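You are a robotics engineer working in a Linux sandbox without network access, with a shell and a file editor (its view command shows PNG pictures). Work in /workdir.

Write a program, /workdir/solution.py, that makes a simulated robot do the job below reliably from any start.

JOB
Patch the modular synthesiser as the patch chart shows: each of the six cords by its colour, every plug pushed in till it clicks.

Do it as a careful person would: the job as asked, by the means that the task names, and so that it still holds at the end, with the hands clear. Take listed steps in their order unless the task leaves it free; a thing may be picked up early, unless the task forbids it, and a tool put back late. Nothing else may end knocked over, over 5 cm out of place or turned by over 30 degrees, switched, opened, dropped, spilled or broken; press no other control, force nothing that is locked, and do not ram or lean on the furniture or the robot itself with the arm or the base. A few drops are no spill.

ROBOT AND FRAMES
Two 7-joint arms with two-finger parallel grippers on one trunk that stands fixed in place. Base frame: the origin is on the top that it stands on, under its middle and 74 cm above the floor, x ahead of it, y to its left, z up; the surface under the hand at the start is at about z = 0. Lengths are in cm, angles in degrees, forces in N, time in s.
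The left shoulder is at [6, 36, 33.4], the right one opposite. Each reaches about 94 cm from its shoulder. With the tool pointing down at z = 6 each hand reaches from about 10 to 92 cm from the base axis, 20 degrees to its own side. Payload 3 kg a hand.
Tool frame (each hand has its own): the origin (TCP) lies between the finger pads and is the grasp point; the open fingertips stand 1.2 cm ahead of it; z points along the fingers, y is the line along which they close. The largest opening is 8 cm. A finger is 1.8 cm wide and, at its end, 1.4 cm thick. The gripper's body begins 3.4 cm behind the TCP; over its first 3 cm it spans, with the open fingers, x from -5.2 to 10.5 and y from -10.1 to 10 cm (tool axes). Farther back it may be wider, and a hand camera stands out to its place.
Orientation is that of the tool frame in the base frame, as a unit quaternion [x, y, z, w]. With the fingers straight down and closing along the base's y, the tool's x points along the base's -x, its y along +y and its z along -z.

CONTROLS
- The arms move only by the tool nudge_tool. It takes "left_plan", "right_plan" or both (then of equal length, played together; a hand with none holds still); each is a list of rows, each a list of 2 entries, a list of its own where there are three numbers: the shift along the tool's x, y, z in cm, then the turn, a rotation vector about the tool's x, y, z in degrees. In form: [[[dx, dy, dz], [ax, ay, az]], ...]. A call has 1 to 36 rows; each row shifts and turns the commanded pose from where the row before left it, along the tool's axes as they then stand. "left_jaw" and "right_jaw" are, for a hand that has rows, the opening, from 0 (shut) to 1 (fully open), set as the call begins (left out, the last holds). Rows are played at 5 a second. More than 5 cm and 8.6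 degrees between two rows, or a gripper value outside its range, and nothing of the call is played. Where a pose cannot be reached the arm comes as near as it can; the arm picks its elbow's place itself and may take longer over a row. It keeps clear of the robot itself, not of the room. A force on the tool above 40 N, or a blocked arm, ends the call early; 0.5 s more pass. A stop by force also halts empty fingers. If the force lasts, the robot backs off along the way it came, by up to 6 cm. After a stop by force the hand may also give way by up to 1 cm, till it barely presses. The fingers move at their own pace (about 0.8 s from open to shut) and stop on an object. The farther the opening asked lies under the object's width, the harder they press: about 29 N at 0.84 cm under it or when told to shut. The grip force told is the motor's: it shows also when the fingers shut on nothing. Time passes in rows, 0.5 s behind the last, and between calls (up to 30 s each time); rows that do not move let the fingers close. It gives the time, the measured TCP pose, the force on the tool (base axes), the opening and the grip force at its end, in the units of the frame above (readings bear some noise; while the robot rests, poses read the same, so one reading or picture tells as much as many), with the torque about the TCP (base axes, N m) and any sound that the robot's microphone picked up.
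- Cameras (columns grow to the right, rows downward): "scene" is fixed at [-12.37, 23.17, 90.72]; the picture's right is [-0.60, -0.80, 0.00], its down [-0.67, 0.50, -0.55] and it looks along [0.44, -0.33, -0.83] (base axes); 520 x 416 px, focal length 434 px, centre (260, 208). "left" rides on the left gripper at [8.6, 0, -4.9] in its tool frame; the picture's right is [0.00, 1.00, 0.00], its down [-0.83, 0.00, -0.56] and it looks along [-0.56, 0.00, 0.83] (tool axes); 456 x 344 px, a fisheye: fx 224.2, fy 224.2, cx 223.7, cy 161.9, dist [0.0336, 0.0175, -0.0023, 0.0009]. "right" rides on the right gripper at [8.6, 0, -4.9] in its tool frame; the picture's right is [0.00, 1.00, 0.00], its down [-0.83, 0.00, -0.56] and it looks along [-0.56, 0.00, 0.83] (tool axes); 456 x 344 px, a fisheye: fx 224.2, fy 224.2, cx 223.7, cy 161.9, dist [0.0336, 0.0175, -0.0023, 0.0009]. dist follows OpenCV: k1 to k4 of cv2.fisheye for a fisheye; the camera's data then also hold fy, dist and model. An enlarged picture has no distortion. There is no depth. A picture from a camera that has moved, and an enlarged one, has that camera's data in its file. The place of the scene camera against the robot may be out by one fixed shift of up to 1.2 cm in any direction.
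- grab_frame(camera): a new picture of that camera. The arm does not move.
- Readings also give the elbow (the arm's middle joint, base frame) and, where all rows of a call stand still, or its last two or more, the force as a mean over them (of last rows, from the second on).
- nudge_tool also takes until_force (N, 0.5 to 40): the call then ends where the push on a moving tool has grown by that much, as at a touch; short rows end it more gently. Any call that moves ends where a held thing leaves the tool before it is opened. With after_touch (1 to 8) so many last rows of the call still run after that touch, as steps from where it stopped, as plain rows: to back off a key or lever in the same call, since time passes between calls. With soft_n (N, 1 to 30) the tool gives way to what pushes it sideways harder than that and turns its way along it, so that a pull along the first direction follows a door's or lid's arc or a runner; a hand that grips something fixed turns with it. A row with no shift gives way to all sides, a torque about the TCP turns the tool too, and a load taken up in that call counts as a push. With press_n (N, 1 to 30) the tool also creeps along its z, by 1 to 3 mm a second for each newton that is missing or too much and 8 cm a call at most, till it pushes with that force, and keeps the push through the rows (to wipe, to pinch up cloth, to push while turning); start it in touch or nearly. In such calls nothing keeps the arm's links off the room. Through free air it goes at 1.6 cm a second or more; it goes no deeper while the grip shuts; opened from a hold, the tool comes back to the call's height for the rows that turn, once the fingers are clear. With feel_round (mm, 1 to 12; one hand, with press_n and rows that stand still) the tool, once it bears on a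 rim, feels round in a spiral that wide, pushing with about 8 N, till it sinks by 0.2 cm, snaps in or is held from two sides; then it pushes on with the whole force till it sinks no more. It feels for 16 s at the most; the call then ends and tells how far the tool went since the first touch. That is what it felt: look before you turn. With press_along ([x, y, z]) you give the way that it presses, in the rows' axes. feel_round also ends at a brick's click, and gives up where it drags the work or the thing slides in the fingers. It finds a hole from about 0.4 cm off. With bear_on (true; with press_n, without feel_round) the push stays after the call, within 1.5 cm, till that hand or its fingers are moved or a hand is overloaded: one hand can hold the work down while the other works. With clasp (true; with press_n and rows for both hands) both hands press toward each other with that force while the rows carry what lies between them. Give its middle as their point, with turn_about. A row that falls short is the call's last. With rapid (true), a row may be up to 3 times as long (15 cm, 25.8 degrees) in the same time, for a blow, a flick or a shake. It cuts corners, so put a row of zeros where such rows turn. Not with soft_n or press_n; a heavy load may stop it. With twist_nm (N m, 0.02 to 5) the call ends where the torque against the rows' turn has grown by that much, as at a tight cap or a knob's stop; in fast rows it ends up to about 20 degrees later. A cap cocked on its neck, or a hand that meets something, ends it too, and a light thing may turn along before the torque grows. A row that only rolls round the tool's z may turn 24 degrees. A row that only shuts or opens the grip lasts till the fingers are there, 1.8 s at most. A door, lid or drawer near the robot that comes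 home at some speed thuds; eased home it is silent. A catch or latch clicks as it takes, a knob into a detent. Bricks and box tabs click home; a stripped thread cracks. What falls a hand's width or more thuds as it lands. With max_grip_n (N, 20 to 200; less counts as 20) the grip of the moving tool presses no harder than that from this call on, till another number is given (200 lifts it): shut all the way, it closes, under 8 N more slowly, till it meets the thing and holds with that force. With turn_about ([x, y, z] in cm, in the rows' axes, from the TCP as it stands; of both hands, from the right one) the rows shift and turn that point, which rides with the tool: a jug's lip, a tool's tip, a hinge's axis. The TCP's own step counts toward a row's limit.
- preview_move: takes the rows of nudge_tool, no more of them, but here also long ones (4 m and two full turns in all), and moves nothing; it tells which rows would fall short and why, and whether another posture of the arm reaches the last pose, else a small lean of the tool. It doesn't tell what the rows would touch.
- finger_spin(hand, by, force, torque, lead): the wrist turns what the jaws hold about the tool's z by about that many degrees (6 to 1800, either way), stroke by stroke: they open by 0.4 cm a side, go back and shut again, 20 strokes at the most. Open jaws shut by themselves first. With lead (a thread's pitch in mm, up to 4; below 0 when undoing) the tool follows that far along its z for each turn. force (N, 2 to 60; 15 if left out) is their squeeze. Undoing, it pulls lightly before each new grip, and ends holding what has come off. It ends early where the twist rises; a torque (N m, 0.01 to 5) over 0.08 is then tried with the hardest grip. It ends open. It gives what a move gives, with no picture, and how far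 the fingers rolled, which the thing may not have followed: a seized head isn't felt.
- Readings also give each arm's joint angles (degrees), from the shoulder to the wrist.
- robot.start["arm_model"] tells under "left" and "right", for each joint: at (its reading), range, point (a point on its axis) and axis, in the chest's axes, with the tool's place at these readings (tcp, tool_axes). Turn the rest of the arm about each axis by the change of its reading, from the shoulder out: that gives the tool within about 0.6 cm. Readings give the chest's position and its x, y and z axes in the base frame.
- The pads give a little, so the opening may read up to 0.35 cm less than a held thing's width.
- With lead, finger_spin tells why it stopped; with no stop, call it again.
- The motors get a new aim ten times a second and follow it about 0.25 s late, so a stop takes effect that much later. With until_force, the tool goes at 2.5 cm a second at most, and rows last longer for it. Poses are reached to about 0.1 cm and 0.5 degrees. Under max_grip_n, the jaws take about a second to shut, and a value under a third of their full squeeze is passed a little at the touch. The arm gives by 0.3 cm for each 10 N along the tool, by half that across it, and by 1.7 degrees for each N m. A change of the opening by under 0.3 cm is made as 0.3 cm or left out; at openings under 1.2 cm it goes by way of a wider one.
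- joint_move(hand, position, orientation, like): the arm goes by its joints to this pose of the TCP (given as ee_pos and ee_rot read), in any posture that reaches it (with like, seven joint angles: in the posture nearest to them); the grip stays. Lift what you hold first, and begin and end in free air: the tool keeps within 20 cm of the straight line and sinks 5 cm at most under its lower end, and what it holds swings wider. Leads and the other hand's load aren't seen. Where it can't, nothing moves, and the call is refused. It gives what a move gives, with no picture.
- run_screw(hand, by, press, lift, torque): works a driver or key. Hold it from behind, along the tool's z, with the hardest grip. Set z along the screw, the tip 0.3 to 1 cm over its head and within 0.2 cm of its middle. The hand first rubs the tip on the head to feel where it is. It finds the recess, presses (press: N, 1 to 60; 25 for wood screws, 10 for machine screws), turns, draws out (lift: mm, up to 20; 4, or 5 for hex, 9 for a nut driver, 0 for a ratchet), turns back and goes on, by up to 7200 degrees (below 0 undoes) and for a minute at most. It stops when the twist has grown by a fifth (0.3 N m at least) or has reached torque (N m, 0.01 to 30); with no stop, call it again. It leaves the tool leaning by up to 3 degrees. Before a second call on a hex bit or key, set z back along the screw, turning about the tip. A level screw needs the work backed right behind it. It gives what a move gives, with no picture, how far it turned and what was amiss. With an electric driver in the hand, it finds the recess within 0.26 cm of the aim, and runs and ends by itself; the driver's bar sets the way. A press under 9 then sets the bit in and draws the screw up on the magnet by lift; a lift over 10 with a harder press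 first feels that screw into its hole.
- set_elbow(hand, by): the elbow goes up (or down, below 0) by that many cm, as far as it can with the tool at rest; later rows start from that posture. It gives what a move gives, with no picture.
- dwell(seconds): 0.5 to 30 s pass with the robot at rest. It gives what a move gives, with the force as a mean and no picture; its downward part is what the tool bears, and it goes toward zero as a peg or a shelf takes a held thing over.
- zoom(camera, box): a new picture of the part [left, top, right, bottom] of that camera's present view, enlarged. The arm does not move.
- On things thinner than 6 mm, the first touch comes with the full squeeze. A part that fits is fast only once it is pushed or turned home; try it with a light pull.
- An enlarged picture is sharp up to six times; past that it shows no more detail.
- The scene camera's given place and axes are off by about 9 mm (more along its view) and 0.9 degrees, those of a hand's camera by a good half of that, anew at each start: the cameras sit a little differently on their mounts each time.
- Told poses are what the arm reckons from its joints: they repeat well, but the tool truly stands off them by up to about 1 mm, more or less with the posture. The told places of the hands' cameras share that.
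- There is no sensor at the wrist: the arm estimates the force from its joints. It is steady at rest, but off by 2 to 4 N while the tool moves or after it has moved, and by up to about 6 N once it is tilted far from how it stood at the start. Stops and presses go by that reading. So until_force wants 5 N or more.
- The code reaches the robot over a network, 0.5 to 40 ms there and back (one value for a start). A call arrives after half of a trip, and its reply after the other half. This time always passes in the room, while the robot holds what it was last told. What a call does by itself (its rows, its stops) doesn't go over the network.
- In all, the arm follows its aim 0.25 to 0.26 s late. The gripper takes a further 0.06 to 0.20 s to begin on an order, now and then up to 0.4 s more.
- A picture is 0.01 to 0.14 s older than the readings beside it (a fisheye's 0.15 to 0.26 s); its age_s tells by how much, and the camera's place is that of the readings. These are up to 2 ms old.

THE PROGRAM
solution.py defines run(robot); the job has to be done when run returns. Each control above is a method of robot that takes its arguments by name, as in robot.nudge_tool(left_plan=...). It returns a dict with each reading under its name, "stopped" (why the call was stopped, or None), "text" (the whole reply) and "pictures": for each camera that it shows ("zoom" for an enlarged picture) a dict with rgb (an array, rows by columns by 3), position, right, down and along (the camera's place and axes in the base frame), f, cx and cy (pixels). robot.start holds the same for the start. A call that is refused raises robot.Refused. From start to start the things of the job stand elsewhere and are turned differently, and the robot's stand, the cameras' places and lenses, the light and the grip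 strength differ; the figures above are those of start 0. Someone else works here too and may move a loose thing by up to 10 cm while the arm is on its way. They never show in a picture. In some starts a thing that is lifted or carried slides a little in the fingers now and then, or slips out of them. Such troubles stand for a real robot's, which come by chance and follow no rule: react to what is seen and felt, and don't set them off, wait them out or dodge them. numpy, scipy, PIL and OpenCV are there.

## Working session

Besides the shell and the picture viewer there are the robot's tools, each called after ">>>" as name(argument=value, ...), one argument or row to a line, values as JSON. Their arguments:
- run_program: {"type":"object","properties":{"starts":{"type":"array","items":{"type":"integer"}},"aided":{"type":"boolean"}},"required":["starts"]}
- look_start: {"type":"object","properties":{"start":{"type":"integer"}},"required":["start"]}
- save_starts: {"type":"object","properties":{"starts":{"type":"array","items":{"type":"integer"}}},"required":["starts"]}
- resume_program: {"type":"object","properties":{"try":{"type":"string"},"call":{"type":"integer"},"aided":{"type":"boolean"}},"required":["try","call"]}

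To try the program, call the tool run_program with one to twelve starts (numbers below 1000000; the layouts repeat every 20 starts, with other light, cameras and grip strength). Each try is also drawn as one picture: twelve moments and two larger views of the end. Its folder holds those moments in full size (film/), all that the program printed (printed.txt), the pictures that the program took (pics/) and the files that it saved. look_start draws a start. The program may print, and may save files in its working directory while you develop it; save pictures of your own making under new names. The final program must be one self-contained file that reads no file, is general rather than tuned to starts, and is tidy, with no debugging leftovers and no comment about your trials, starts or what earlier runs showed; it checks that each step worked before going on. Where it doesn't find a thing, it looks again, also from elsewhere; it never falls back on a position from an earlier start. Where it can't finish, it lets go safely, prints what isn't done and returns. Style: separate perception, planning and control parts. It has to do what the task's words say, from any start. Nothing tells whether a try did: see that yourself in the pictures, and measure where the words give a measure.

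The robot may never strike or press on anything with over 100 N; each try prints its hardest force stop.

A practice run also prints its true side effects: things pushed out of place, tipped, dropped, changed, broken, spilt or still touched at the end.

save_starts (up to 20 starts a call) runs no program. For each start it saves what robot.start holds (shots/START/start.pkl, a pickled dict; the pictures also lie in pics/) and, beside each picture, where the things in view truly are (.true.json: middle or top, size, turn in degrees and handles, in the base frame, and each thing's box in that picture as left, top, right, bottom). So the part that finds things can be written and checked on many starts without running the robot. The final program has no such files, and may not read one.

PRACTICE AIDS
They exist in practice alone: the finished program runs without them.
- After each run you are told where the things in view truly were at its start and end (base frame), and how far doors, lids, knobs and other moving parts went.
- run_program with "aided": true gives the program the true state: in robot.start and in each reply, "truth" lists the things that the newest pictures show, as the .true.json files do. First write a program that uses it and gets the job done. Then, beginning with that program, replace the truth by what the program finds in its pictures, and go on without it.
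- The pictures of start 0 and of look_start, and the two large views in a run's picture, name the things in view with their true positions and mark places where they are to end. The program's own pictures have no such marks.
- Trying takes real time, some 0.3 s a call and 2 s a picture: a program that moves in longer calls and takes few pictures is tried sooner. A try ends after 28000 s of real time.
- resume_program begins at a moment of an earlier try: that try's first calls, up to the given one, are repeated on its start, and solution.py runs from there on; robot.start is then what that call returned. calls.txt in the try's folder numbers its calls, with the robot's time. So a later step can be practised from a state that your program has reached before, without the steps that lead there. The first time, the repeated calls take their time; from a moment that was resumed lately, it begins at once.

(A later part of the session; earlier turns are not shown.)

View /workdir/tmp/a.png

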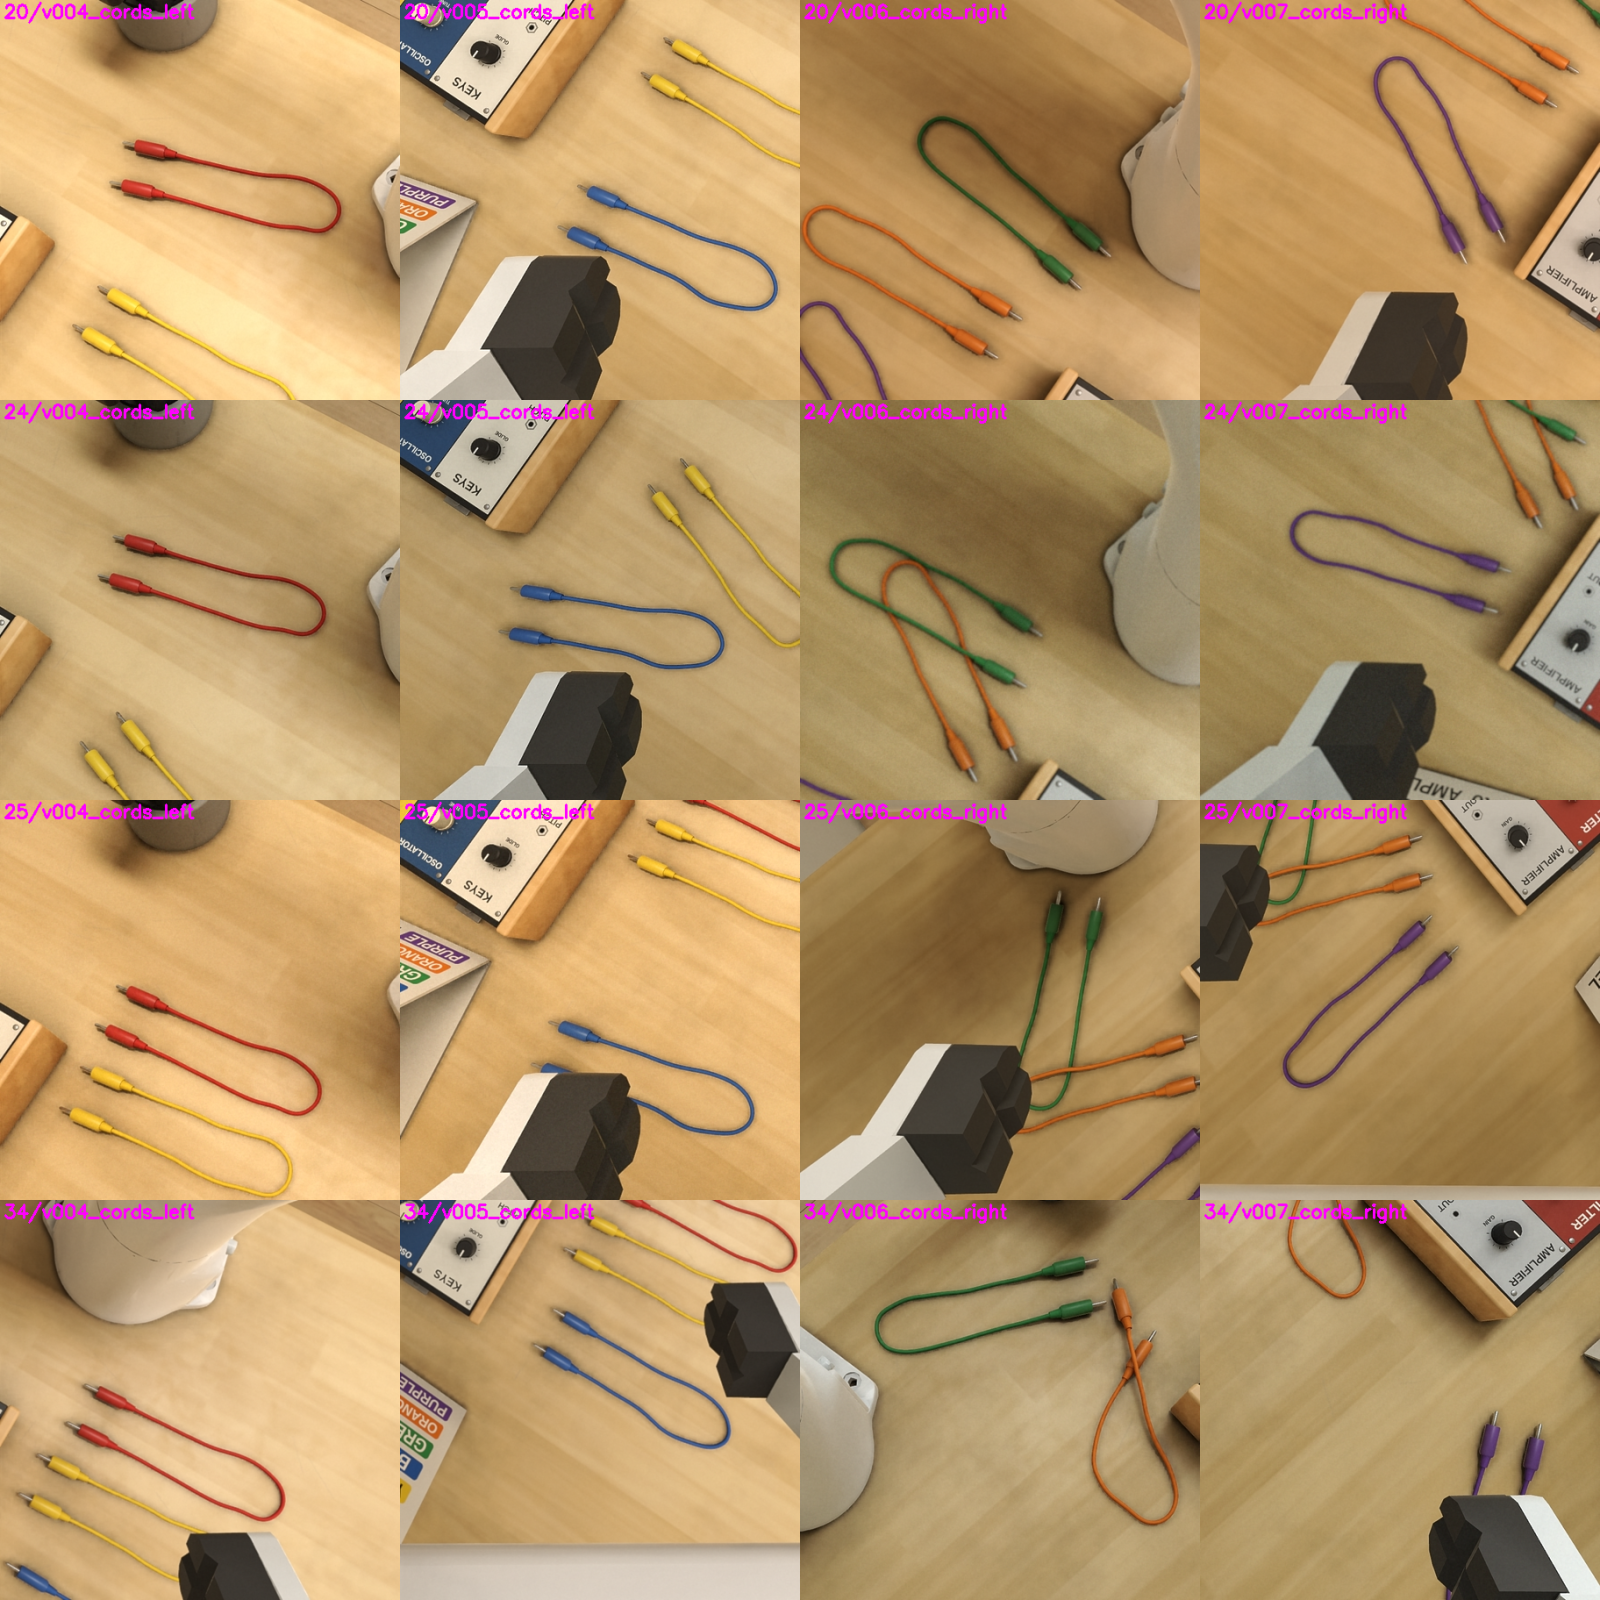

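```bash
cd /workdir; wc -l dev/src/*.py dev/*.py
```

```text
   145 dev/src/10_base.py
   409 dev/src/20_see.py
   262 dev/src/30_plan.py
   118 dev/src/40_ctrl.py
    70 dev/src/50_task.py
    33 dev/ba.py
    24 dev/ch0.py
    27 dev/dl.py
    27 dev/e1.py
    22 dev/e2.py
    36 dev/e3.py
    30 dev/e4.py
    20 dev/geo.py
    34 dev/k1.py
    30 dev/kin.py
    64 dev/lib.py
    34 dev/mock.py
    15 dev/mont.py
    12 dev/show.py
  1004 dev/sol.py
    11 dev/t1.py
     4 dev/t2.py
     9 dev/t3.py
    15 dev/t4.py
    15 dev/t5.py
    19 dev/t6.py
  2489 total
```

```bash
cd /workdir; cat dev/src/10_base.py; cat dev/build.sh
```

```text
"""Patch a modular synthesiser as its chart shows.

A plug lies on its side but has to go in from above, so one hand picks it up and passes it to
the other, which takes it lengthwise, measures how it sits in the fingers and pushes it home.
Lengths are in cm, angles in degrees; poses are 4x4 matrices and may come in batches.
"""
import cv2
import numpy as np
from scipy import ndimage, optimize
from scipy.sparse.csgraph import dijkstra
from scipy.spatial import cKDTree
from scipy.spatial.transform import Rotation
import pickle, time, os  #DBG
np.set_printoptions(precision=2, suppress=True, linewidth=200)  #DBG
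def log(*a):  #DBG
    with open('log.txt', 'a') as f: print(*a, file=f)  #DBG

# ======================================================================================
# Geometry and the shapes of the things in the job
# ======================================================================================


def shift(x=0.0, y=0.0, z=0.0):
    """Pure translations."""
    offset = np.stack(np.broadcast_arrays(x, y, z), -1)
    result = np.tile(np.eye(4), offset.shape[:-1] + (1, 1))
    result[..., :3, 3] = offset
    return result


def at(points):
    """Pure translations to the given points."""
    return shift(*np.moveaxis(np.asarray(points, float), -1, 0))


def spin(vectors):
    """Pure rotations from rotation vectors."""
    vectors = np.asarray(vectors, float)
    result = np.tile(np.eye(4), vectors.shape[:-1] + (1, 1))
    matrices = Rotation.from_rotvec(vectors.reshape(-1, 3), degrees=True).as_matrix()
    result[..., :3, :3] = matrices.reshape(vectors.shape + (3,))
    return result


def turn(axis, angles):
    """Pure rotations about the axis 'x', 'y' or 'z'."""
    return spin(np.asarray(angles, float)[..., None] * np.eye(3)["xyz".index(axis)])


def tweak(numbers):
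    """The pose made of a shift and a rotation vector."""
    return at(numbers[:3]) @ spin(numbers[3:6])


def inverse(pose):
    return np.linalg.inv(pose)


def origin(pose):
    return pose[..., :3, 3]


def carry(pose, points):
    """Points given in a pose's frame, expressed in its parent's."""
    points = np.asarray(points, float)
    moved = points @ np.swapaxes(pose[..., :3, :3], -1, -2)
    return moved + (origin(pose)[..., None, :] if pose.ndim > 2 and points.ndim > 1 else origin(pose))


def length(vectors):
    return np.linalg.norm(vectors, axis=-1)


def unit(vectors):
    return vectors / np.maximum(length(vectors), 1e-9)[..., None]


def rotation_vector(pose):
    return Rotation.from_matrix(pose[..., :3, :3]).as_rotvec(degrees=True)


def heading(vectors):
    return np.degrees(np.arctan2(vectors[..., 1], vectors[..., 0]))


def frame(position, z_axis, x_hint):
    """Poses with the given z axis and their x axis as near to the hint as it can be."""
    position, z_axis, x_hint = np.broadcast_arrays(position, unit(np.asarray(z_axis, float)), x_hint)
    y_axis = unit(np.cross(z_axis, x_hint))
    result = at(position)
    result[..., :3, :3] = np.stack([np.cross(y_axis, z_axis), y_axis, z_axis], -1)
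    return result


def grid(*axes):
    """All combinations of the given values, as one flat array per axis."""
    return [values.ravel() for values in np.meshgrid(*axes, indexing="ij")]


class Mishap(Exception):
    """A step did not do what it should."""


HANDS = ("left", "right")
OTHER = {"left": "right", "right": "left"}
UP = np.array([0.0, 0.0, 1.0])
DOWNWARD = turn("y", 180)

# Panel frame: on the panel's middle, x towards its back, y towards its first module.
PANEL_HEIGHT = 5.0
CASE_HALF = (8.3, 21.9)
MODULE_WIDTH = 6.8
MODULE_COLOURS = ((222, 220, 205), (55, 85, 130), (208, 188, 62), (62, 125, 80), (155, 50, 42), (185, 185, 183))
MODULE_MIDDLES = MODULE_WIDTH * (2.5 - np.arange(6))
KNOB_ROW, UPPER_ROW, LOWER_ROW = 2.8, -1.2, -5.0
JACK_PLACES = {
    "KEYS PITCH": (0, 1, UPPER_ROW), "KEYS GATE": (0, -1, LOWER_ROW),
    "OSCILLATOR PITCH": (1, 1, UPPER_ROW), "OSCILLATOR SQUARE": (1, -1, UPPER_ROW),
    "OSCILLATOR TRIANGLE": (1, 0, LOWER_ROW),
    "ENVELOPE GATE": (2, 1, UPPER_ROW), "ENVELOPE INVERSE": (2, -1, UPPER_ROW), "ENVELOPE OUT": (2, 0, LOWER_ROW),
    "WOBBLE SINE": (3, -1, UPPER_ROW), "WOBBLE RAMP": (3, 1, LOWER_ROW),
    "FILTER SWEEP": (4, 1, UPPER_ROW), "FILTER OUT": (4, -1, UPPER_ROW), "FILTER INPUT": (4, 0, LOWER_ROW),
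    "AMPLIFIER INPUT": (5, 1, UPPER_ROW), "AMPLIFIER OUT": (5, -1, UPPER_ROW), "AMPLIFIER LEVEL": (5, 0, LOWER_ROW),
}
JACKS = {name: np.array([row, MODULE_MIDDLES[module] + side * MODULE_WIDTH / 4, 0.0])
         for name, (module, side, row) in JACK_PLACES.items()}
JACK_POINTS = np.array(list(JACKS.values()))
HOLE_RADIUS = 0.25

# Chart frame: in the middle of its lower edge, x up the sheet, y to its left, z out of it.
CHART_HALF_WIDTH, CHART_HEIGHT, CHART_SLOPE = 21.3, 30.6, 60.0
CHART_HEADER, CHART_ROWS = 25.8, {UPPER_ROW: 21.85, LOWER_ROW: 17.65}
LEGEND_SIDE, LEGEND_TOP, LEGEND_STEP = 16.75, 11.75, 1.97
CORD_COLOURS = {"red": (205, 45, 35), "yellow": (238, 190, 45), "blue": (45, 90, 165),
                "green": (55, 145, 70), "orange": (235, 115, 35), "purple": (115, 55, 150)}

# Plug frame: in the middle of the barrel's front face, z towards the pin's tip.
PIN_LENGTH, PIN_RADIUS = 1.2, 0.175
BARREL_LENGTH, BARREL_RADIUS = 2.8, 0.6
SLEEVE_LENGTH, SLEEVE_RADIUS = 1.2, 0.35
CORD_LENGTH, CORD_RADIUS = 33.0, 0.2
LYING = frame(np.zeros(3), (1, 0, 0), UP)
CORD_PAINTS = {"red": (166, 46, 33), "yellow": (208, 170, 46), "blue": (55, 85, 135),
               "green": (52, 102, 50), "orange": (205, 104, 36), "purple": (105, 55, 120)}
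WOOD, SHADED_WOOD, GREY, WARM_GREY = (200, 165, 110), (150, 110, 58), (150, 150, 150), (160, 148, 130)
#!/bin/bash
# build.sh [final] : concatenates dev/src into solution.py
cd /workdir
if [ "$1" = final ]; then cat dev/src/*.py | grep -v '#DBG' | sed -E "s/, tag=('[^']*'|f'[^']*'|tag)//" > solution.py; else cat dev/src/*.py "$@" > solution.py; fi
python3 -m py_compile solution.py && cp solution.py dev/sol.py
```

```bash
cd /workdir; cat dev/src/20_see.py
```

```text
# ======================================================================================
# Perception
# ======================================================================================


def told_pose(picture):
    return frame(np.asarray(picture["position"], float), picture["along"], np.asarray(picture["right"], float))


class View:
    """A picture with its camera model."""

    def __init__(self, picture, pose=None, cast=0.0):
        self.picture, self.rgb, self.cast = picture, np.asarray(picture["rgb"]), cast
        self.pose = told_pose(picture) if pose is None else pose
        self.eye = origin(self.pose)
        self.focal = np.array([picture["f"], picture.get("fy", picture["f"])])
        self.centre = np.array([picture["cx"], picture["cy"]]) - 0.5
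        self.distortion = picture["dist"] if picture.get("model") == "fisheye" else None

    def placed(self, pose):
        """The same picture with the camera taken to stand elsewhere."""
        return View(self.picture, pose, self.cast)

    def project(self, points):
        local = (points - self.eye) @ self.pose[:3, :3]
        if self.distortion is None:
            return self.centre + self.focal * local[..., :2] / np.maximum(local[..., 2:], 1e-3)
        angle = np.arctan2(length(local[..., :2]), local[..., 2])[..., None]
        bent = angle * np.polyval(np.r_[self.distortion[::-1], 1], angle ** 2)
        return self.centre + self.focal * bent * unit(local[..., :2])

    def sample(self, image, points):
        """An image's values where points show in it; NaN outside."""
        return sample_pixels(image, self.project(points))


def sample_pixels(image, pixels):
    flat = np.clip(pixels.reshape(-1, 2), -10, 5000).astype(np.float32)
    padded = np.pad(flat, ((0, -len(flat) % 1024), (0, 0))).reshape(-1, 1024, 2)
    values = cv2.remap(np.asarray(image, np.float32), padded, None, cv2.INTER_LINEAR, borderValue=(np.nan,) * 4)
    return values.reshape((-1,) + image.shape[2:])[:len(flat)].reshape(pixels.shape[:-1] + image.shape[2:])


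def plane(pose, xs, ys):
    """A raster of points in the xy plane of a pose."""
    x, y = np.meshgrid(xs, ys, indexing="ij")
    return carry(pose, np.stack([x, y, np.zeros_like(x)], -1))


def chroma(rgb):
    """Two colour coordinates that don't change with brightness; a colour cast only shifts them."""
    red, green, blue = np.moveaxis(np.log(np.asarray(rgb, np.float32) + 12), -1, 0)
    return np.stack([(red - green) / 2 ** 0.5, (red + green - 2 * blue) / 6 ** 0.5], -1)


def likeness(views, points, colours):
    """For each row of points, the best correlation of a view's colours there with the given ones."""
    wanted = chroma(colours) - chroma(colours).mean(0)
    scores = []
    for view, image in views:
        seen = view.sample(image, points)
        known = np.isfinite(seen)
        seen = np.nan_to_num(seen)
        seen = (seen - seen.sum(-2, keepdims=True) / np.maximum(known.sum(-2, keepdims=True), 1)) * known
        spread = np.sqrt(((seen ** 2).sum((-1, -2)) + 0.01 * len(wanted)) * (wanted ** 2).sum())
        scores.append((seen * wanted).sum((-1, -2)) / spread)
    return np.max(scores, 0)


def find_pattern(views, points, colours, stand, xs, ys):
    """Where a flat colour pattern stands on the table, and how well it fits; `stand` lifts and tilts it."""
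    images = [(view, chroma(cv2.GaussianBlur(view.rgb, (0, 0), 0.8))) for view in views]
    places = np.stack(grid(xs, ys, np.arange(-32, 33, 4.0)), 1)
    for size in (1.0, 0.4, 0.15, 0):
        poses = shift(places[:, 0], places[:, 1]) @ turn("z", places[:, 2]) @ stand
        scores = np.concatenate([likeness(images, carry(part, points), colours)
                                 for part in np.array_split(poses, len(poses) // 4000 + 1)])
        places = places[scores.argmax()] + size * np.stack(grid(*[np.linspace(-1.5, 1.5, 7)] * 3), 1) * [1, 1, 2]
    return poses[scores.argmax()], scores.max()


def find_panel(views):
    """The panel's rough pose from the colours of its modules."""
    module, side, x = grid(np.arange(6), (-2.6, 2.6), (-6.9, -3.0, 3.0, 6.9))
    points = np.stack([x, MODULE_MIDDLES[module] + side, 0 * x], 1)
    colours = np.array(MODULE_COLOURS)[module]
    rim_x, rim_module = grid((-11.5, 11.5), np.arange(1, 5))
    rim = np.stack([rim_x, MODULE_MIDDLES[rim_module], np.full(len(rim_x), -PANEL_HEIGHT)], 1)
    pose, score = find_pattern(views, np.r_[points, rim], np.r_[colours, [(200, 170, 120)] * len(rim)],
                               shift(z=PANEL_HEIGHT), np.arange(15, 55, 1.5), np.arange(-45, 45, 1.5))
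    log('panel', origin(pose), heading(pose[:3, 0]), score)  #DBG
    return pose if score > 0.75 else None


def chart_patches():
    """Points on the chart's module headers, its legend and the bare paper, with their colours."""
    points, colours = [], []
    for middle, colour in zip(MODULE_MIDDLES[1:5], MODULE_COLOURS[1:5]):
        points += [(CHART_HEADER + up, middle + side, 0) for side in (-2.9, 0, 2.9) for up in (-0.6, 0.6)]
        colours += [colour] * 6
    for row, colour in enumerate(CORD_COLOURS.values()):
        points += [(LEGEND_TOP - row * LEGEND_STEP + up, LEGEND_SIDE + side, 0) for side in (-2.8, 2.8) for up in (-0.4, 0.4)]
        colours += [colour] * 4
    bare = [(x, y, 0) for x in (2, 7, 12, 28) for y in (-18, -9, 0, 10)]
    return np.array(points + bare, float), np.array(colours + [(220, 220, 220)] * len(bare))


def find_chart(views):
    """The chart's rough pose."""
    pose, score = find_pattern(views, *chart_patches(), turn("y", -CHART_SLOPE),
                               np.arange(36, 72, 1.0), np.arange(-50, 50, 1.5))
    log('chart', origin(pose), heading(pose[:3, 0]), score)  #DBG
    return pose if score > 0.6 else None


def disc(radius, cell):
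    """A smoothing kernel in the shape of a disc."""
    span = np.arange(-int(radius / cell) - 1, int(radius / cell) + 2) * cell
    kernel = np.clip((radius - np.hypot(*np.meshgrid(span, span))) / cell + 0.5, 0, 1)
    return (kernel / kernel.sum()).astype(np.float32)


def peak(image):
    """The place of an image's highest value, finer than a pixel; None if it lies on the border."""
    row, column = np.unravel_index(np.argmax(image), image.shape)
    if not (0 < row < image.shape[0] - 1 and 0 < column < image.shape[1] - 1):
        return None
    lines = np.array([image[row - 1:row + 2, column], image[row, column - 1:column + 2]])
    return np.array([row, column]) + (lines[:, 0] - lines[:, 2]) / (2 * lines @ [1, -2, 1] - 1e-9)


def hole_map(view, points, cell):
    """How much each point of a raster looks like the dark mouth of a jack."""
    light = np.log(view.sample(view.rgb.max(2), points) + 15)
    unseen = ndimage.maximum_filter(np.isnan(light), int(0.9 / cell))
    light = np.nan_to_num(light, nan=4.0)
    mouth = cv2.filter2D(light, -1, disc(0.9 * HOLE_RADIUS, cell))
    reach = 1.7 * HOLE_RADIUS / cell
    blurred = cv2.GaussianBlur(light, (0, 0), 0.08 / cell)
    ring = [ndimage.shift(blurred, reach * np.array([np.cos(a), np.sin(a)]), order=0, mode="nearest")
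            for a in np.arange(12) * np.pi / 6]
    return np.where(unseen, 0, np.min(ring, 0) - mouth), np.where(unseen, -9, -mouth)


def align_jacks(view, panel):
    """Where on the panel's plane the jacks seem to lie in a view whose camera is only roughly known."""
    cell, xs, ys = 0.08, np.arange(-12, 6, 0.08), np.arange(-26, 26, 0.08)
    holes = ndimage.maximum_filter(hole_map(view, plane(panel, xs, ys), cell)[0].clip(0, 0.5), 7)
    holes = cv2.GaussianBlur(holes, (0, 0), 1.5)
    x, y, yaw, scale = grid(np.arange(-3, 3.1, 0.25), np.arange(-3, 3.1, 0.25), np.arange(-4, 4.1, 1), (0.96, 0.98, 1, 1.02, 1.04))
    points = carry(shift(x, y) @ turn("z", yaw), JACK_POINTS) * scale[:, None, None]
    scores = np.nan_to_num(sample_pixels(holes, (points[..., 1::-1] - [ys[0], xs[0]]) / cell)).sum(1)
    return points[scores.argmax()]


def find_holes(view, panel, guesses, reach):
    """The pixel of the jack mouth near each guess (panel frame), or NaN where none shows."""
    cell = 0.025
    span = np.arange(-reach - 0.6, reach + 0.6, cell)
    inner = np.abs(span) <= reach
    pixels = np.full((len(guesses), 2), np.nan)
    for k, guess in enumerate(guesses):
        holes, darkness = hole_map(view, plane(panel @ at(guess), span, span), cell)
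        holes, darkness = holes[inner][:, inner], darkness[inner][:, inner]
        if holes.max() > 0.2:
            place = peak(np.where(ndimage.maximum_filter(holes, 7) == holes.max(), darkness, -9))
            if place is not None:
                pixels[k] = view.project(carry(panel @ at(guess), np.r_[span[inner][0] + place * cell, 0]))
    return pixels


def hole_misses(view, panel, pixels):
    """How far, in cm across the line of sight, the jacks stand from the pixels where they were found."""
    points = carry(panel, JACK_POINTS)
    misses = (view.project(points) - pixels) / view.focal * length(points - view.eye)[:, None]
    return misses[np.isfinite(misses[:, 0])]


def calibrate(views, panel):
    """From views of the jacks by one hand: the camera's correction and the panel's pose; None if they disagree."""
    guesses, reach, numbers = [align_jacks(view, panel) for view in views], 0.5, np.zeros(9)

    def unpack(numbers):
        correction = tweak(numbers)
        return [view.placed(view.pose @ correction) for view in views], panel @ shift(*numbers[6:8]) @ turn("z", numbers[8])

    def misses(numbers, found):
        placed, pose = unpack(numbers)
        return np.concatenate([hole_misses(view, pose, pixels).ravel() for view, pixels in zip(placed, found)])

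    for scale in (0.1, 0.02):
        placed, pose = unpack(numbers)
        found = [find_holes(view, pose, guess, reach) for view, guess in zip(placed, guesses)]
        numbers = optimize.least_squares(lambda n: np.r_[misses(n, found), n[:6] * 0.01], numbers,
                                         loss="cauchy", f_scale=scale, x_scale=0.1).x
        guesses, reach = [JACK_POINTS] * len(views), 0.25
    rest = length(misses(numbers, found).reshape(-1, 2))
    log('calibrate', numbers.round(3).tolist(), len(rest), np.percentile(rest, [50, 90]) * 10, origin(unpack(numbers)[1]))  #DBG
    return (tweak(numbers), unpack(numbers)[1]) if (rest < 0.08).sum() >= 5 * len(views) else None


def refine_chart(view, chart):
    """The chart's pose that best lays its colour patches on a close view."""
    points, colours = chart_patches()
    for blur in (5, 2):
        image = [(view, chroma(cv2.GaussianBlur(view.rgb, (0, 0), blur)))]

        def misfit(numbers):
            slid = numbers * [1, 1, 1, 2, 2, 2]
            return 1e-3 * numbers[3:5] @ numbers[3:5] - likeness(image, carry(chart @ tweak(slid), points), colours)

        start = np.r_[np.zeros((1, 6)), np.eye(6) * blur / 4]
        fit = optimize.minimize(misfit, np.zeros(6), method="Nelder-Mead", options=dict(initial_simplex=start, xatol=0.02))
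        chart = chart @ tweak(fit.x * [1, 1, 1, 2, 2, 2])
    return chart, -fit.fun


def read_chart(view, chart):
    """The two jacks that the chart's diagram marks in each colour; None if it can't be read."""
    cell = 0.08
    span = np.arange(-0.96, 1, cell)
    legend = [np.nanmedian(chroma(view.sample(view.rgb, plane(
        chart @ shift(LEGEND_TOP - row * LEGEND_STEP, LEGEND_SIDE), (-0.3, 0, 0.3), (-2.9, -2.7, 2.7, 2.9)))), (0, 1))
        for row in range(len(CORD_COLOURS))]
    paper = np.nanmedian(chroma(view.sample(view.rgb, plane(chart, (14, 19, 23), np.arange(-19, 19)))), (0, 1))
    legend = np.array(legend) - paper
    patch = {colour: [] for colour in CORD_COLOURS}
    for name, (row, side, _) in JACKS.items():
        tint = chroma(view.sample(view.rgb, plane(chart @ shift(CHART_ROWS[row], side), span, span))) - paper
        shares = tint @ legend.T / (legend ** 2).sum(1)
        kinds = np.where(shares.max(2) > 0.4, (unit(tint) @ unit(legend).T).argmax(2), -1)
        cover = [cv2.filter2D((kinds == k).astype(np.float32), -1, disc(0.4, cell))[5:-5, 5:-5].max() for k in range(len(legend))]
        if max(cover) > 0.75:
            patch[list(CORD_COLOURS)[np.argmax(cover)]].append(name)
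        log('  dot', name, np.array(cover)) if 0.5 < max(cover) < 0.9 else 0  #DBG
    return patch if all(len(names) == 2 for names in patch.values()) else None


def colour_cast(view, points):
    """How the camera tints things, judged by the wood at the given points of the table."""
    seen = chroma(view.sample(view.rgb, points)).reshape(-1, 2) - chroma(WOOD)
    seen = seen[length(seen) < 0.3]
    return np.median(seen, 0) if len(seen) > 50 else np.zeros(2)


def tint(view, colour):
    """For each pixel, how surely it has a cord's colour, from 0 to 1."""
    rgb = cv2.GaussianBlur(view.rgb, (0, 0), 0.8)
    seen = chroma(rgb) - view.cast
    others = [paint for name, paint in CORD_PAINTS.items() if name != colour] + [WOOD, SHADED_WOOD, GREY, WARM_GREY]
    rival = np.min([length(seen - chroma(paint)) for paint in others], 0)
    return np.clip(0.5 + 4 * (rival - length(seen - chroma(CORD_PAINTS[colour]))), 0, 1) * (rgb.max(2) > 22)


def find_table_sides(views, visible, middle):
    """The y of the table's left and right edge: where, going outward, the wood's colour ends."""
    edges = []
    for side in (1, -1):
        ys = middle + side * np.arange(CASE_HALF[1] + 8, 110, 1.0)
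        points = plane(np.eye(4), np.arange(12, 60, 1.5), ys)
        wood = np.zeros(points.shape[:2] + (2,))
        for view, seen in zip(views, visible):
            rgb = view.sample(view.rgb, points)
            known = seen(points) & np.isfinite(rgb[..., 0])
            off = chroma(rgb) - view.cast - chroma(WOOD)
            wood += np.stack([known & (off[..., 1] > -0.1) & (abs(off[..., 0]) < 0.12) & (rgb.max(2) > 70), known], -1)
        good, count = wood.sum(0).T
        edges.append(ys[np.argmax(np.cumsum(np.where(count > 3, good / np.maximum(count, 1) - 0.55, -0.1)))])
    return edges


def find_clutter(view, visible):
    """Table places, as rows of x and y, that big dark things cover in a view."""
    points = plane(np.eye(4), np.arange(0, 80, 1.0), np.arange(-100, 100, 1.0))
    rgb = view.sample(view.rgb, points)
    dark = (length(chroma(rgb) - view.cast - chroma(WARM_GREY)) < 0.2) & (rgb.max(2) < 0.6 * np.nanmedian(rgb.max(2)))
    dark = ndimage.binary_opening(ndimage.binary_closing(dark & visible(points), np.ones((3, 3))), np.ones((4, 4)))
    return [points[ndimage.label(dark)[0] == k + 1][:, :2] for k in range(ndimage.label(dark)[1])]


def plug_template():
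    """Points round a lying plug (plug frame) and how much each should have the plug's colour."""
    parts = [(np.linspace(-2.6, -0.2, 7), (-0.42, 0, 0.42), 1.0), ((-3.1, -3.5, -3.9, -4.4), (0,), 0.3),
             (np.linspace(-2.6, -0.2, 5), (-0.95, 0.95), -0.5), ((0.35, 0.7, 1.1), (-0.4, 0, 0.4), -0.6),
             ((-3.3, -3.8), (-0.62, 0.62), -0.2)]
    points, weights = [], []
    for zs, ys, weight in parts:
        z, y = grid(zs, ys)
        points.append(np.stack([0 * z, y, z], 1))
        weights.append(np.full(len(z), weight / len(z)))
    return np.concatenate(points), np.concatenate(weights)


def find_plugs(view, image, points):
    """Poses of up to two plugs lying at raster points, best first; `image` is the view's tint for their colour."""
    ring = 0.35 * np.array([(0, 0, 0), (1, 0, 0), (-1, 0, 0), (0, 1, 0), (0, -1, 0)])
    points = points[view.sample(image, points[:, None] + ring).mean(1) > 0.65]
    points = points[::len(points) // 1500 + 1]
    if not len(points):
        return []
    template, weights = plug_template()
    lying = turn("z", np.arange(0, 360, 7.5)) @ LYING @ shift(z=BARREL_LENGTH / 2)
    scores = np.nan_to_num(view.sample(image, points[:, None, None] + carry(lying, template))) @ weights
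    plugs = []
    while scores.max() > 0.8 and len(plugs) < 2:
        place, way = np.unravel_index(scores.argmax(), scores.shape)
        plugs.append(at(points[place]) @ lying[way])
        log('   plug', origin(plugs[-1]), heading(plugs[-1][:3, 2]).round(), scores.max().round(2))  #DBG
        local = carry(inverse(plugs[-1]), points)
        scores[(abs(local[:, 1]) < 1.0) & (abs(local[:, 2] + 2) < 3.2)] = 0
    return plugs


def find_cord(view, image, points):
    """Poses along a thin cord lying at raster points, each with its z axis along the cord."""
    points = points[view.sample(image, points) > 0.55]
    if len(points) < 30:
        return np.zeros((0, 4, 4))
    tree, poses = cKDTree(points), []
    for point in points[np.unique(np.floor(points[:, :2] / 1.5), axis=0, return_index=True)[1]]:
        near = points[tree.query_ball_point(point, 1.6)]
        spreads, axes = np.linalg.eigh(np.cov(near[:, :2].T)) if len(near) > 8 else (np.zeros(2), None)
        if spreads[1] > 0.55 and spreads[0] < 0.06:
            poses.append(frame(near.mean(0), np.r_[axes[:, 1], 0], UP))
    return np.array(poses).reshape(-1, 4, 4)


def barrel_outline(plug, eye):
    """Points on the outline of a plug's barrel as seen from an eye, and the outline's direction at each."""
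    x, y, z = carry(inverse(plug), eye)
    facing, half = np.arctan2(y, x), np.arccos(min(BARREL_RADIUS / np.hypot(x, y), 1))
    angle, depth = grid(facing + half * np.array([-1, 1]), np.linspace(0.12 - BARREL_LENGTH, -0.1, 16))
    along = np.tile(UP, (len(angle), 1))
    for end, face_shows in ((0.0, z > 0), (-BARREL_LENGTH, z < -BARREL_LENGTH)):
        rim = facing + np.pi * face_shows + np.linspace(-1.2, 1.2, 14)
        angle, depth = np.r_[angle, rim], np.r_[depth, np.full(len(rim), end)]
        along = np.r_[along, np.stack([-np.sin(rim), np.cos(rim), 0 * rim], 1)]
    points = np.stack([BARREL_RADIUS * np.cos(angle), BARREL_RADIUS * np.sin(angle), depth], 1)
    return points, along


def behind_fingers(points, eye, opening):
    """Whether the fingers touch or hide points, all in the tool frame."""
    ray = points[:, None] + unit(eye - points)[:, None] * np.linspace(0, 4, 21)[:, None]
    return ((abs(ray[..., 0]) < 1.05) & (ray[..., 2] < 1.3) & (abs(ray[..., 1]) > opening / 2 - 0.06)).any(1)


def trace_barrel(view, image, plug, reach, opening):
    """Outline points (plug frame), the pixels of the edges found near them, those edges' normals and weights."""
    points, along = barrel_outline(plug, view.eye)
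    if opening is not None:
        keep = ~behind_fingers(carry(plug, points), view.eye, opening)
        points, along = points[keep], along[keep]
    pixels = view.project(carry(plug, points))
    normals = unit(view.project(carry(plug, points + 0.01 * along)) - pixels)[:, ::-1] * [1, -1]
    normals *= np.sign(((pixels - view.project(carry(plug, [0, 0, -BARREL_LENGTH / 2]))) * normals).sum(1))[:, None]
    scale = view.focal[0] / length(origin(plug) - view.eye)
    band = max(6, int(0.2 * scale))
    steps = np.arange(-int(2 * reach * scale) - band - 4, int(2 * reach * scale) + band + 5) / 2
    lines = pixels[:, None] + normals[:, None] * steps[:, None]
    rgb = np.sqrt(sample_pixels(cv2.GaussianBlur(view.rgb.astype(np.float32), (0, 0), 1.0), lines))
    slope = np.nan_to_num(length(np.gradient(rgb, axis=1))) * 2
    share = ndimage.uniform_filter1d(np.nan_to_num(sample_pixels(image, lines)), band, axis=1)
    inside, outside = np.roll(share, band // 2 + 2, 1), np.roll(share, -band // 2 - 2, 1)
    crest = slope >= ndimage.maximum_filter1d(slope, 5, axis=1)
    merit = crest * np.sqrt(slope) * inside * (1.05 - outside) * (1 - 0.4 * (steps / steps[-1]) ** 2)
    best = merit[:, band:-band].argmax(1) + band
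    rows = np.arange(len(points))
    around = best[:, None] + np.arange(-3, 4)
    mass = np.maximum(slope[rows[:, None], around] - 0.6 * slope[rows, best][:, None], 0) + 1e-9
    found = pixels + normals * ((mass * steps[around]).sum(1) / mass.sum(1))[:, None]
    return points, found, normals / scale, np.clip(merit[rows, best] / 0.3, 0, 1) ** 2


def fit_plug(views, colour, plug, spread, opening=None, foreign=(), reach=0.6):
    """The plug's pose that best explains its barrel's outline, and the share of the outline that agrees.

    `spread` tells how far each of the five numbers of the pose may be off. With an `opening` all is in the frame of
    the tool that holds the plug. The views numbered in `foreign` share an unknown small shift of their camera.
    """
    images, numbers = [tint(view, colour) for view in views], np.zeros(8)
    spread = np.r_[spread, 0.15, 0.15, 0.15]

    def unpack(numbers):
        placed = [view.placed(view.pose @ at(numbers[5:])) if k in foreign else view for k, view in enumerate(views)]
        return placed, plug @ tweak(np.r_[numbers[:5], 0])

    def misses(numbers, traces):
        placed, pose = unpack(numbers)
        return np.concatenate([((view.project(carry(pose, points)) - found) * normals).sum(1)
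                               for view, (points, found, normals, _) in zip(placed, traces)])

    for reach in np.geomspace(reach, 0.08, 6):
        placed, pose = unpack(numbers)
        traces = [trace_barrel(view, image, pose, reach, opening) for view, image in zip(placed, images)]
        weights = np.concatenate([trace[3] for trace in traces])
        for _ in range(4):
            now = misses(numbers, traces)
            slopes = np.stack([misses(numbers + 1e-3 * step, traces) - now for step in np.eye(8)], 1) / 1e-3
            trust = weights / (1 + (now / (0.25 * reach)) ** 2) ** 2 / (0.4 * reach) ** 2
            normal = slopes.T @ (slopes * trust[:, None]) + np.diag(spread ** -2.0)
            numbers = numbers - np.linalg.solve(normal, slopes.T @ (trust * now) + numbers / spread ** 2)
    good = (abs(misses(numbers, traces)) < 0.045) & (weights > 0.3)
    fit_plug.last = (unpack(numbers), traces, good)  #DBG
    log('   fit', numbers, 'good', good.mean().round(2), len(good), 'sd', np.sqrt(np.diag(np.linalg.inv(normal)))[:5])  #DBG
    return unpack(numbers)[1], good.mean() if len(good) else 0.0
```

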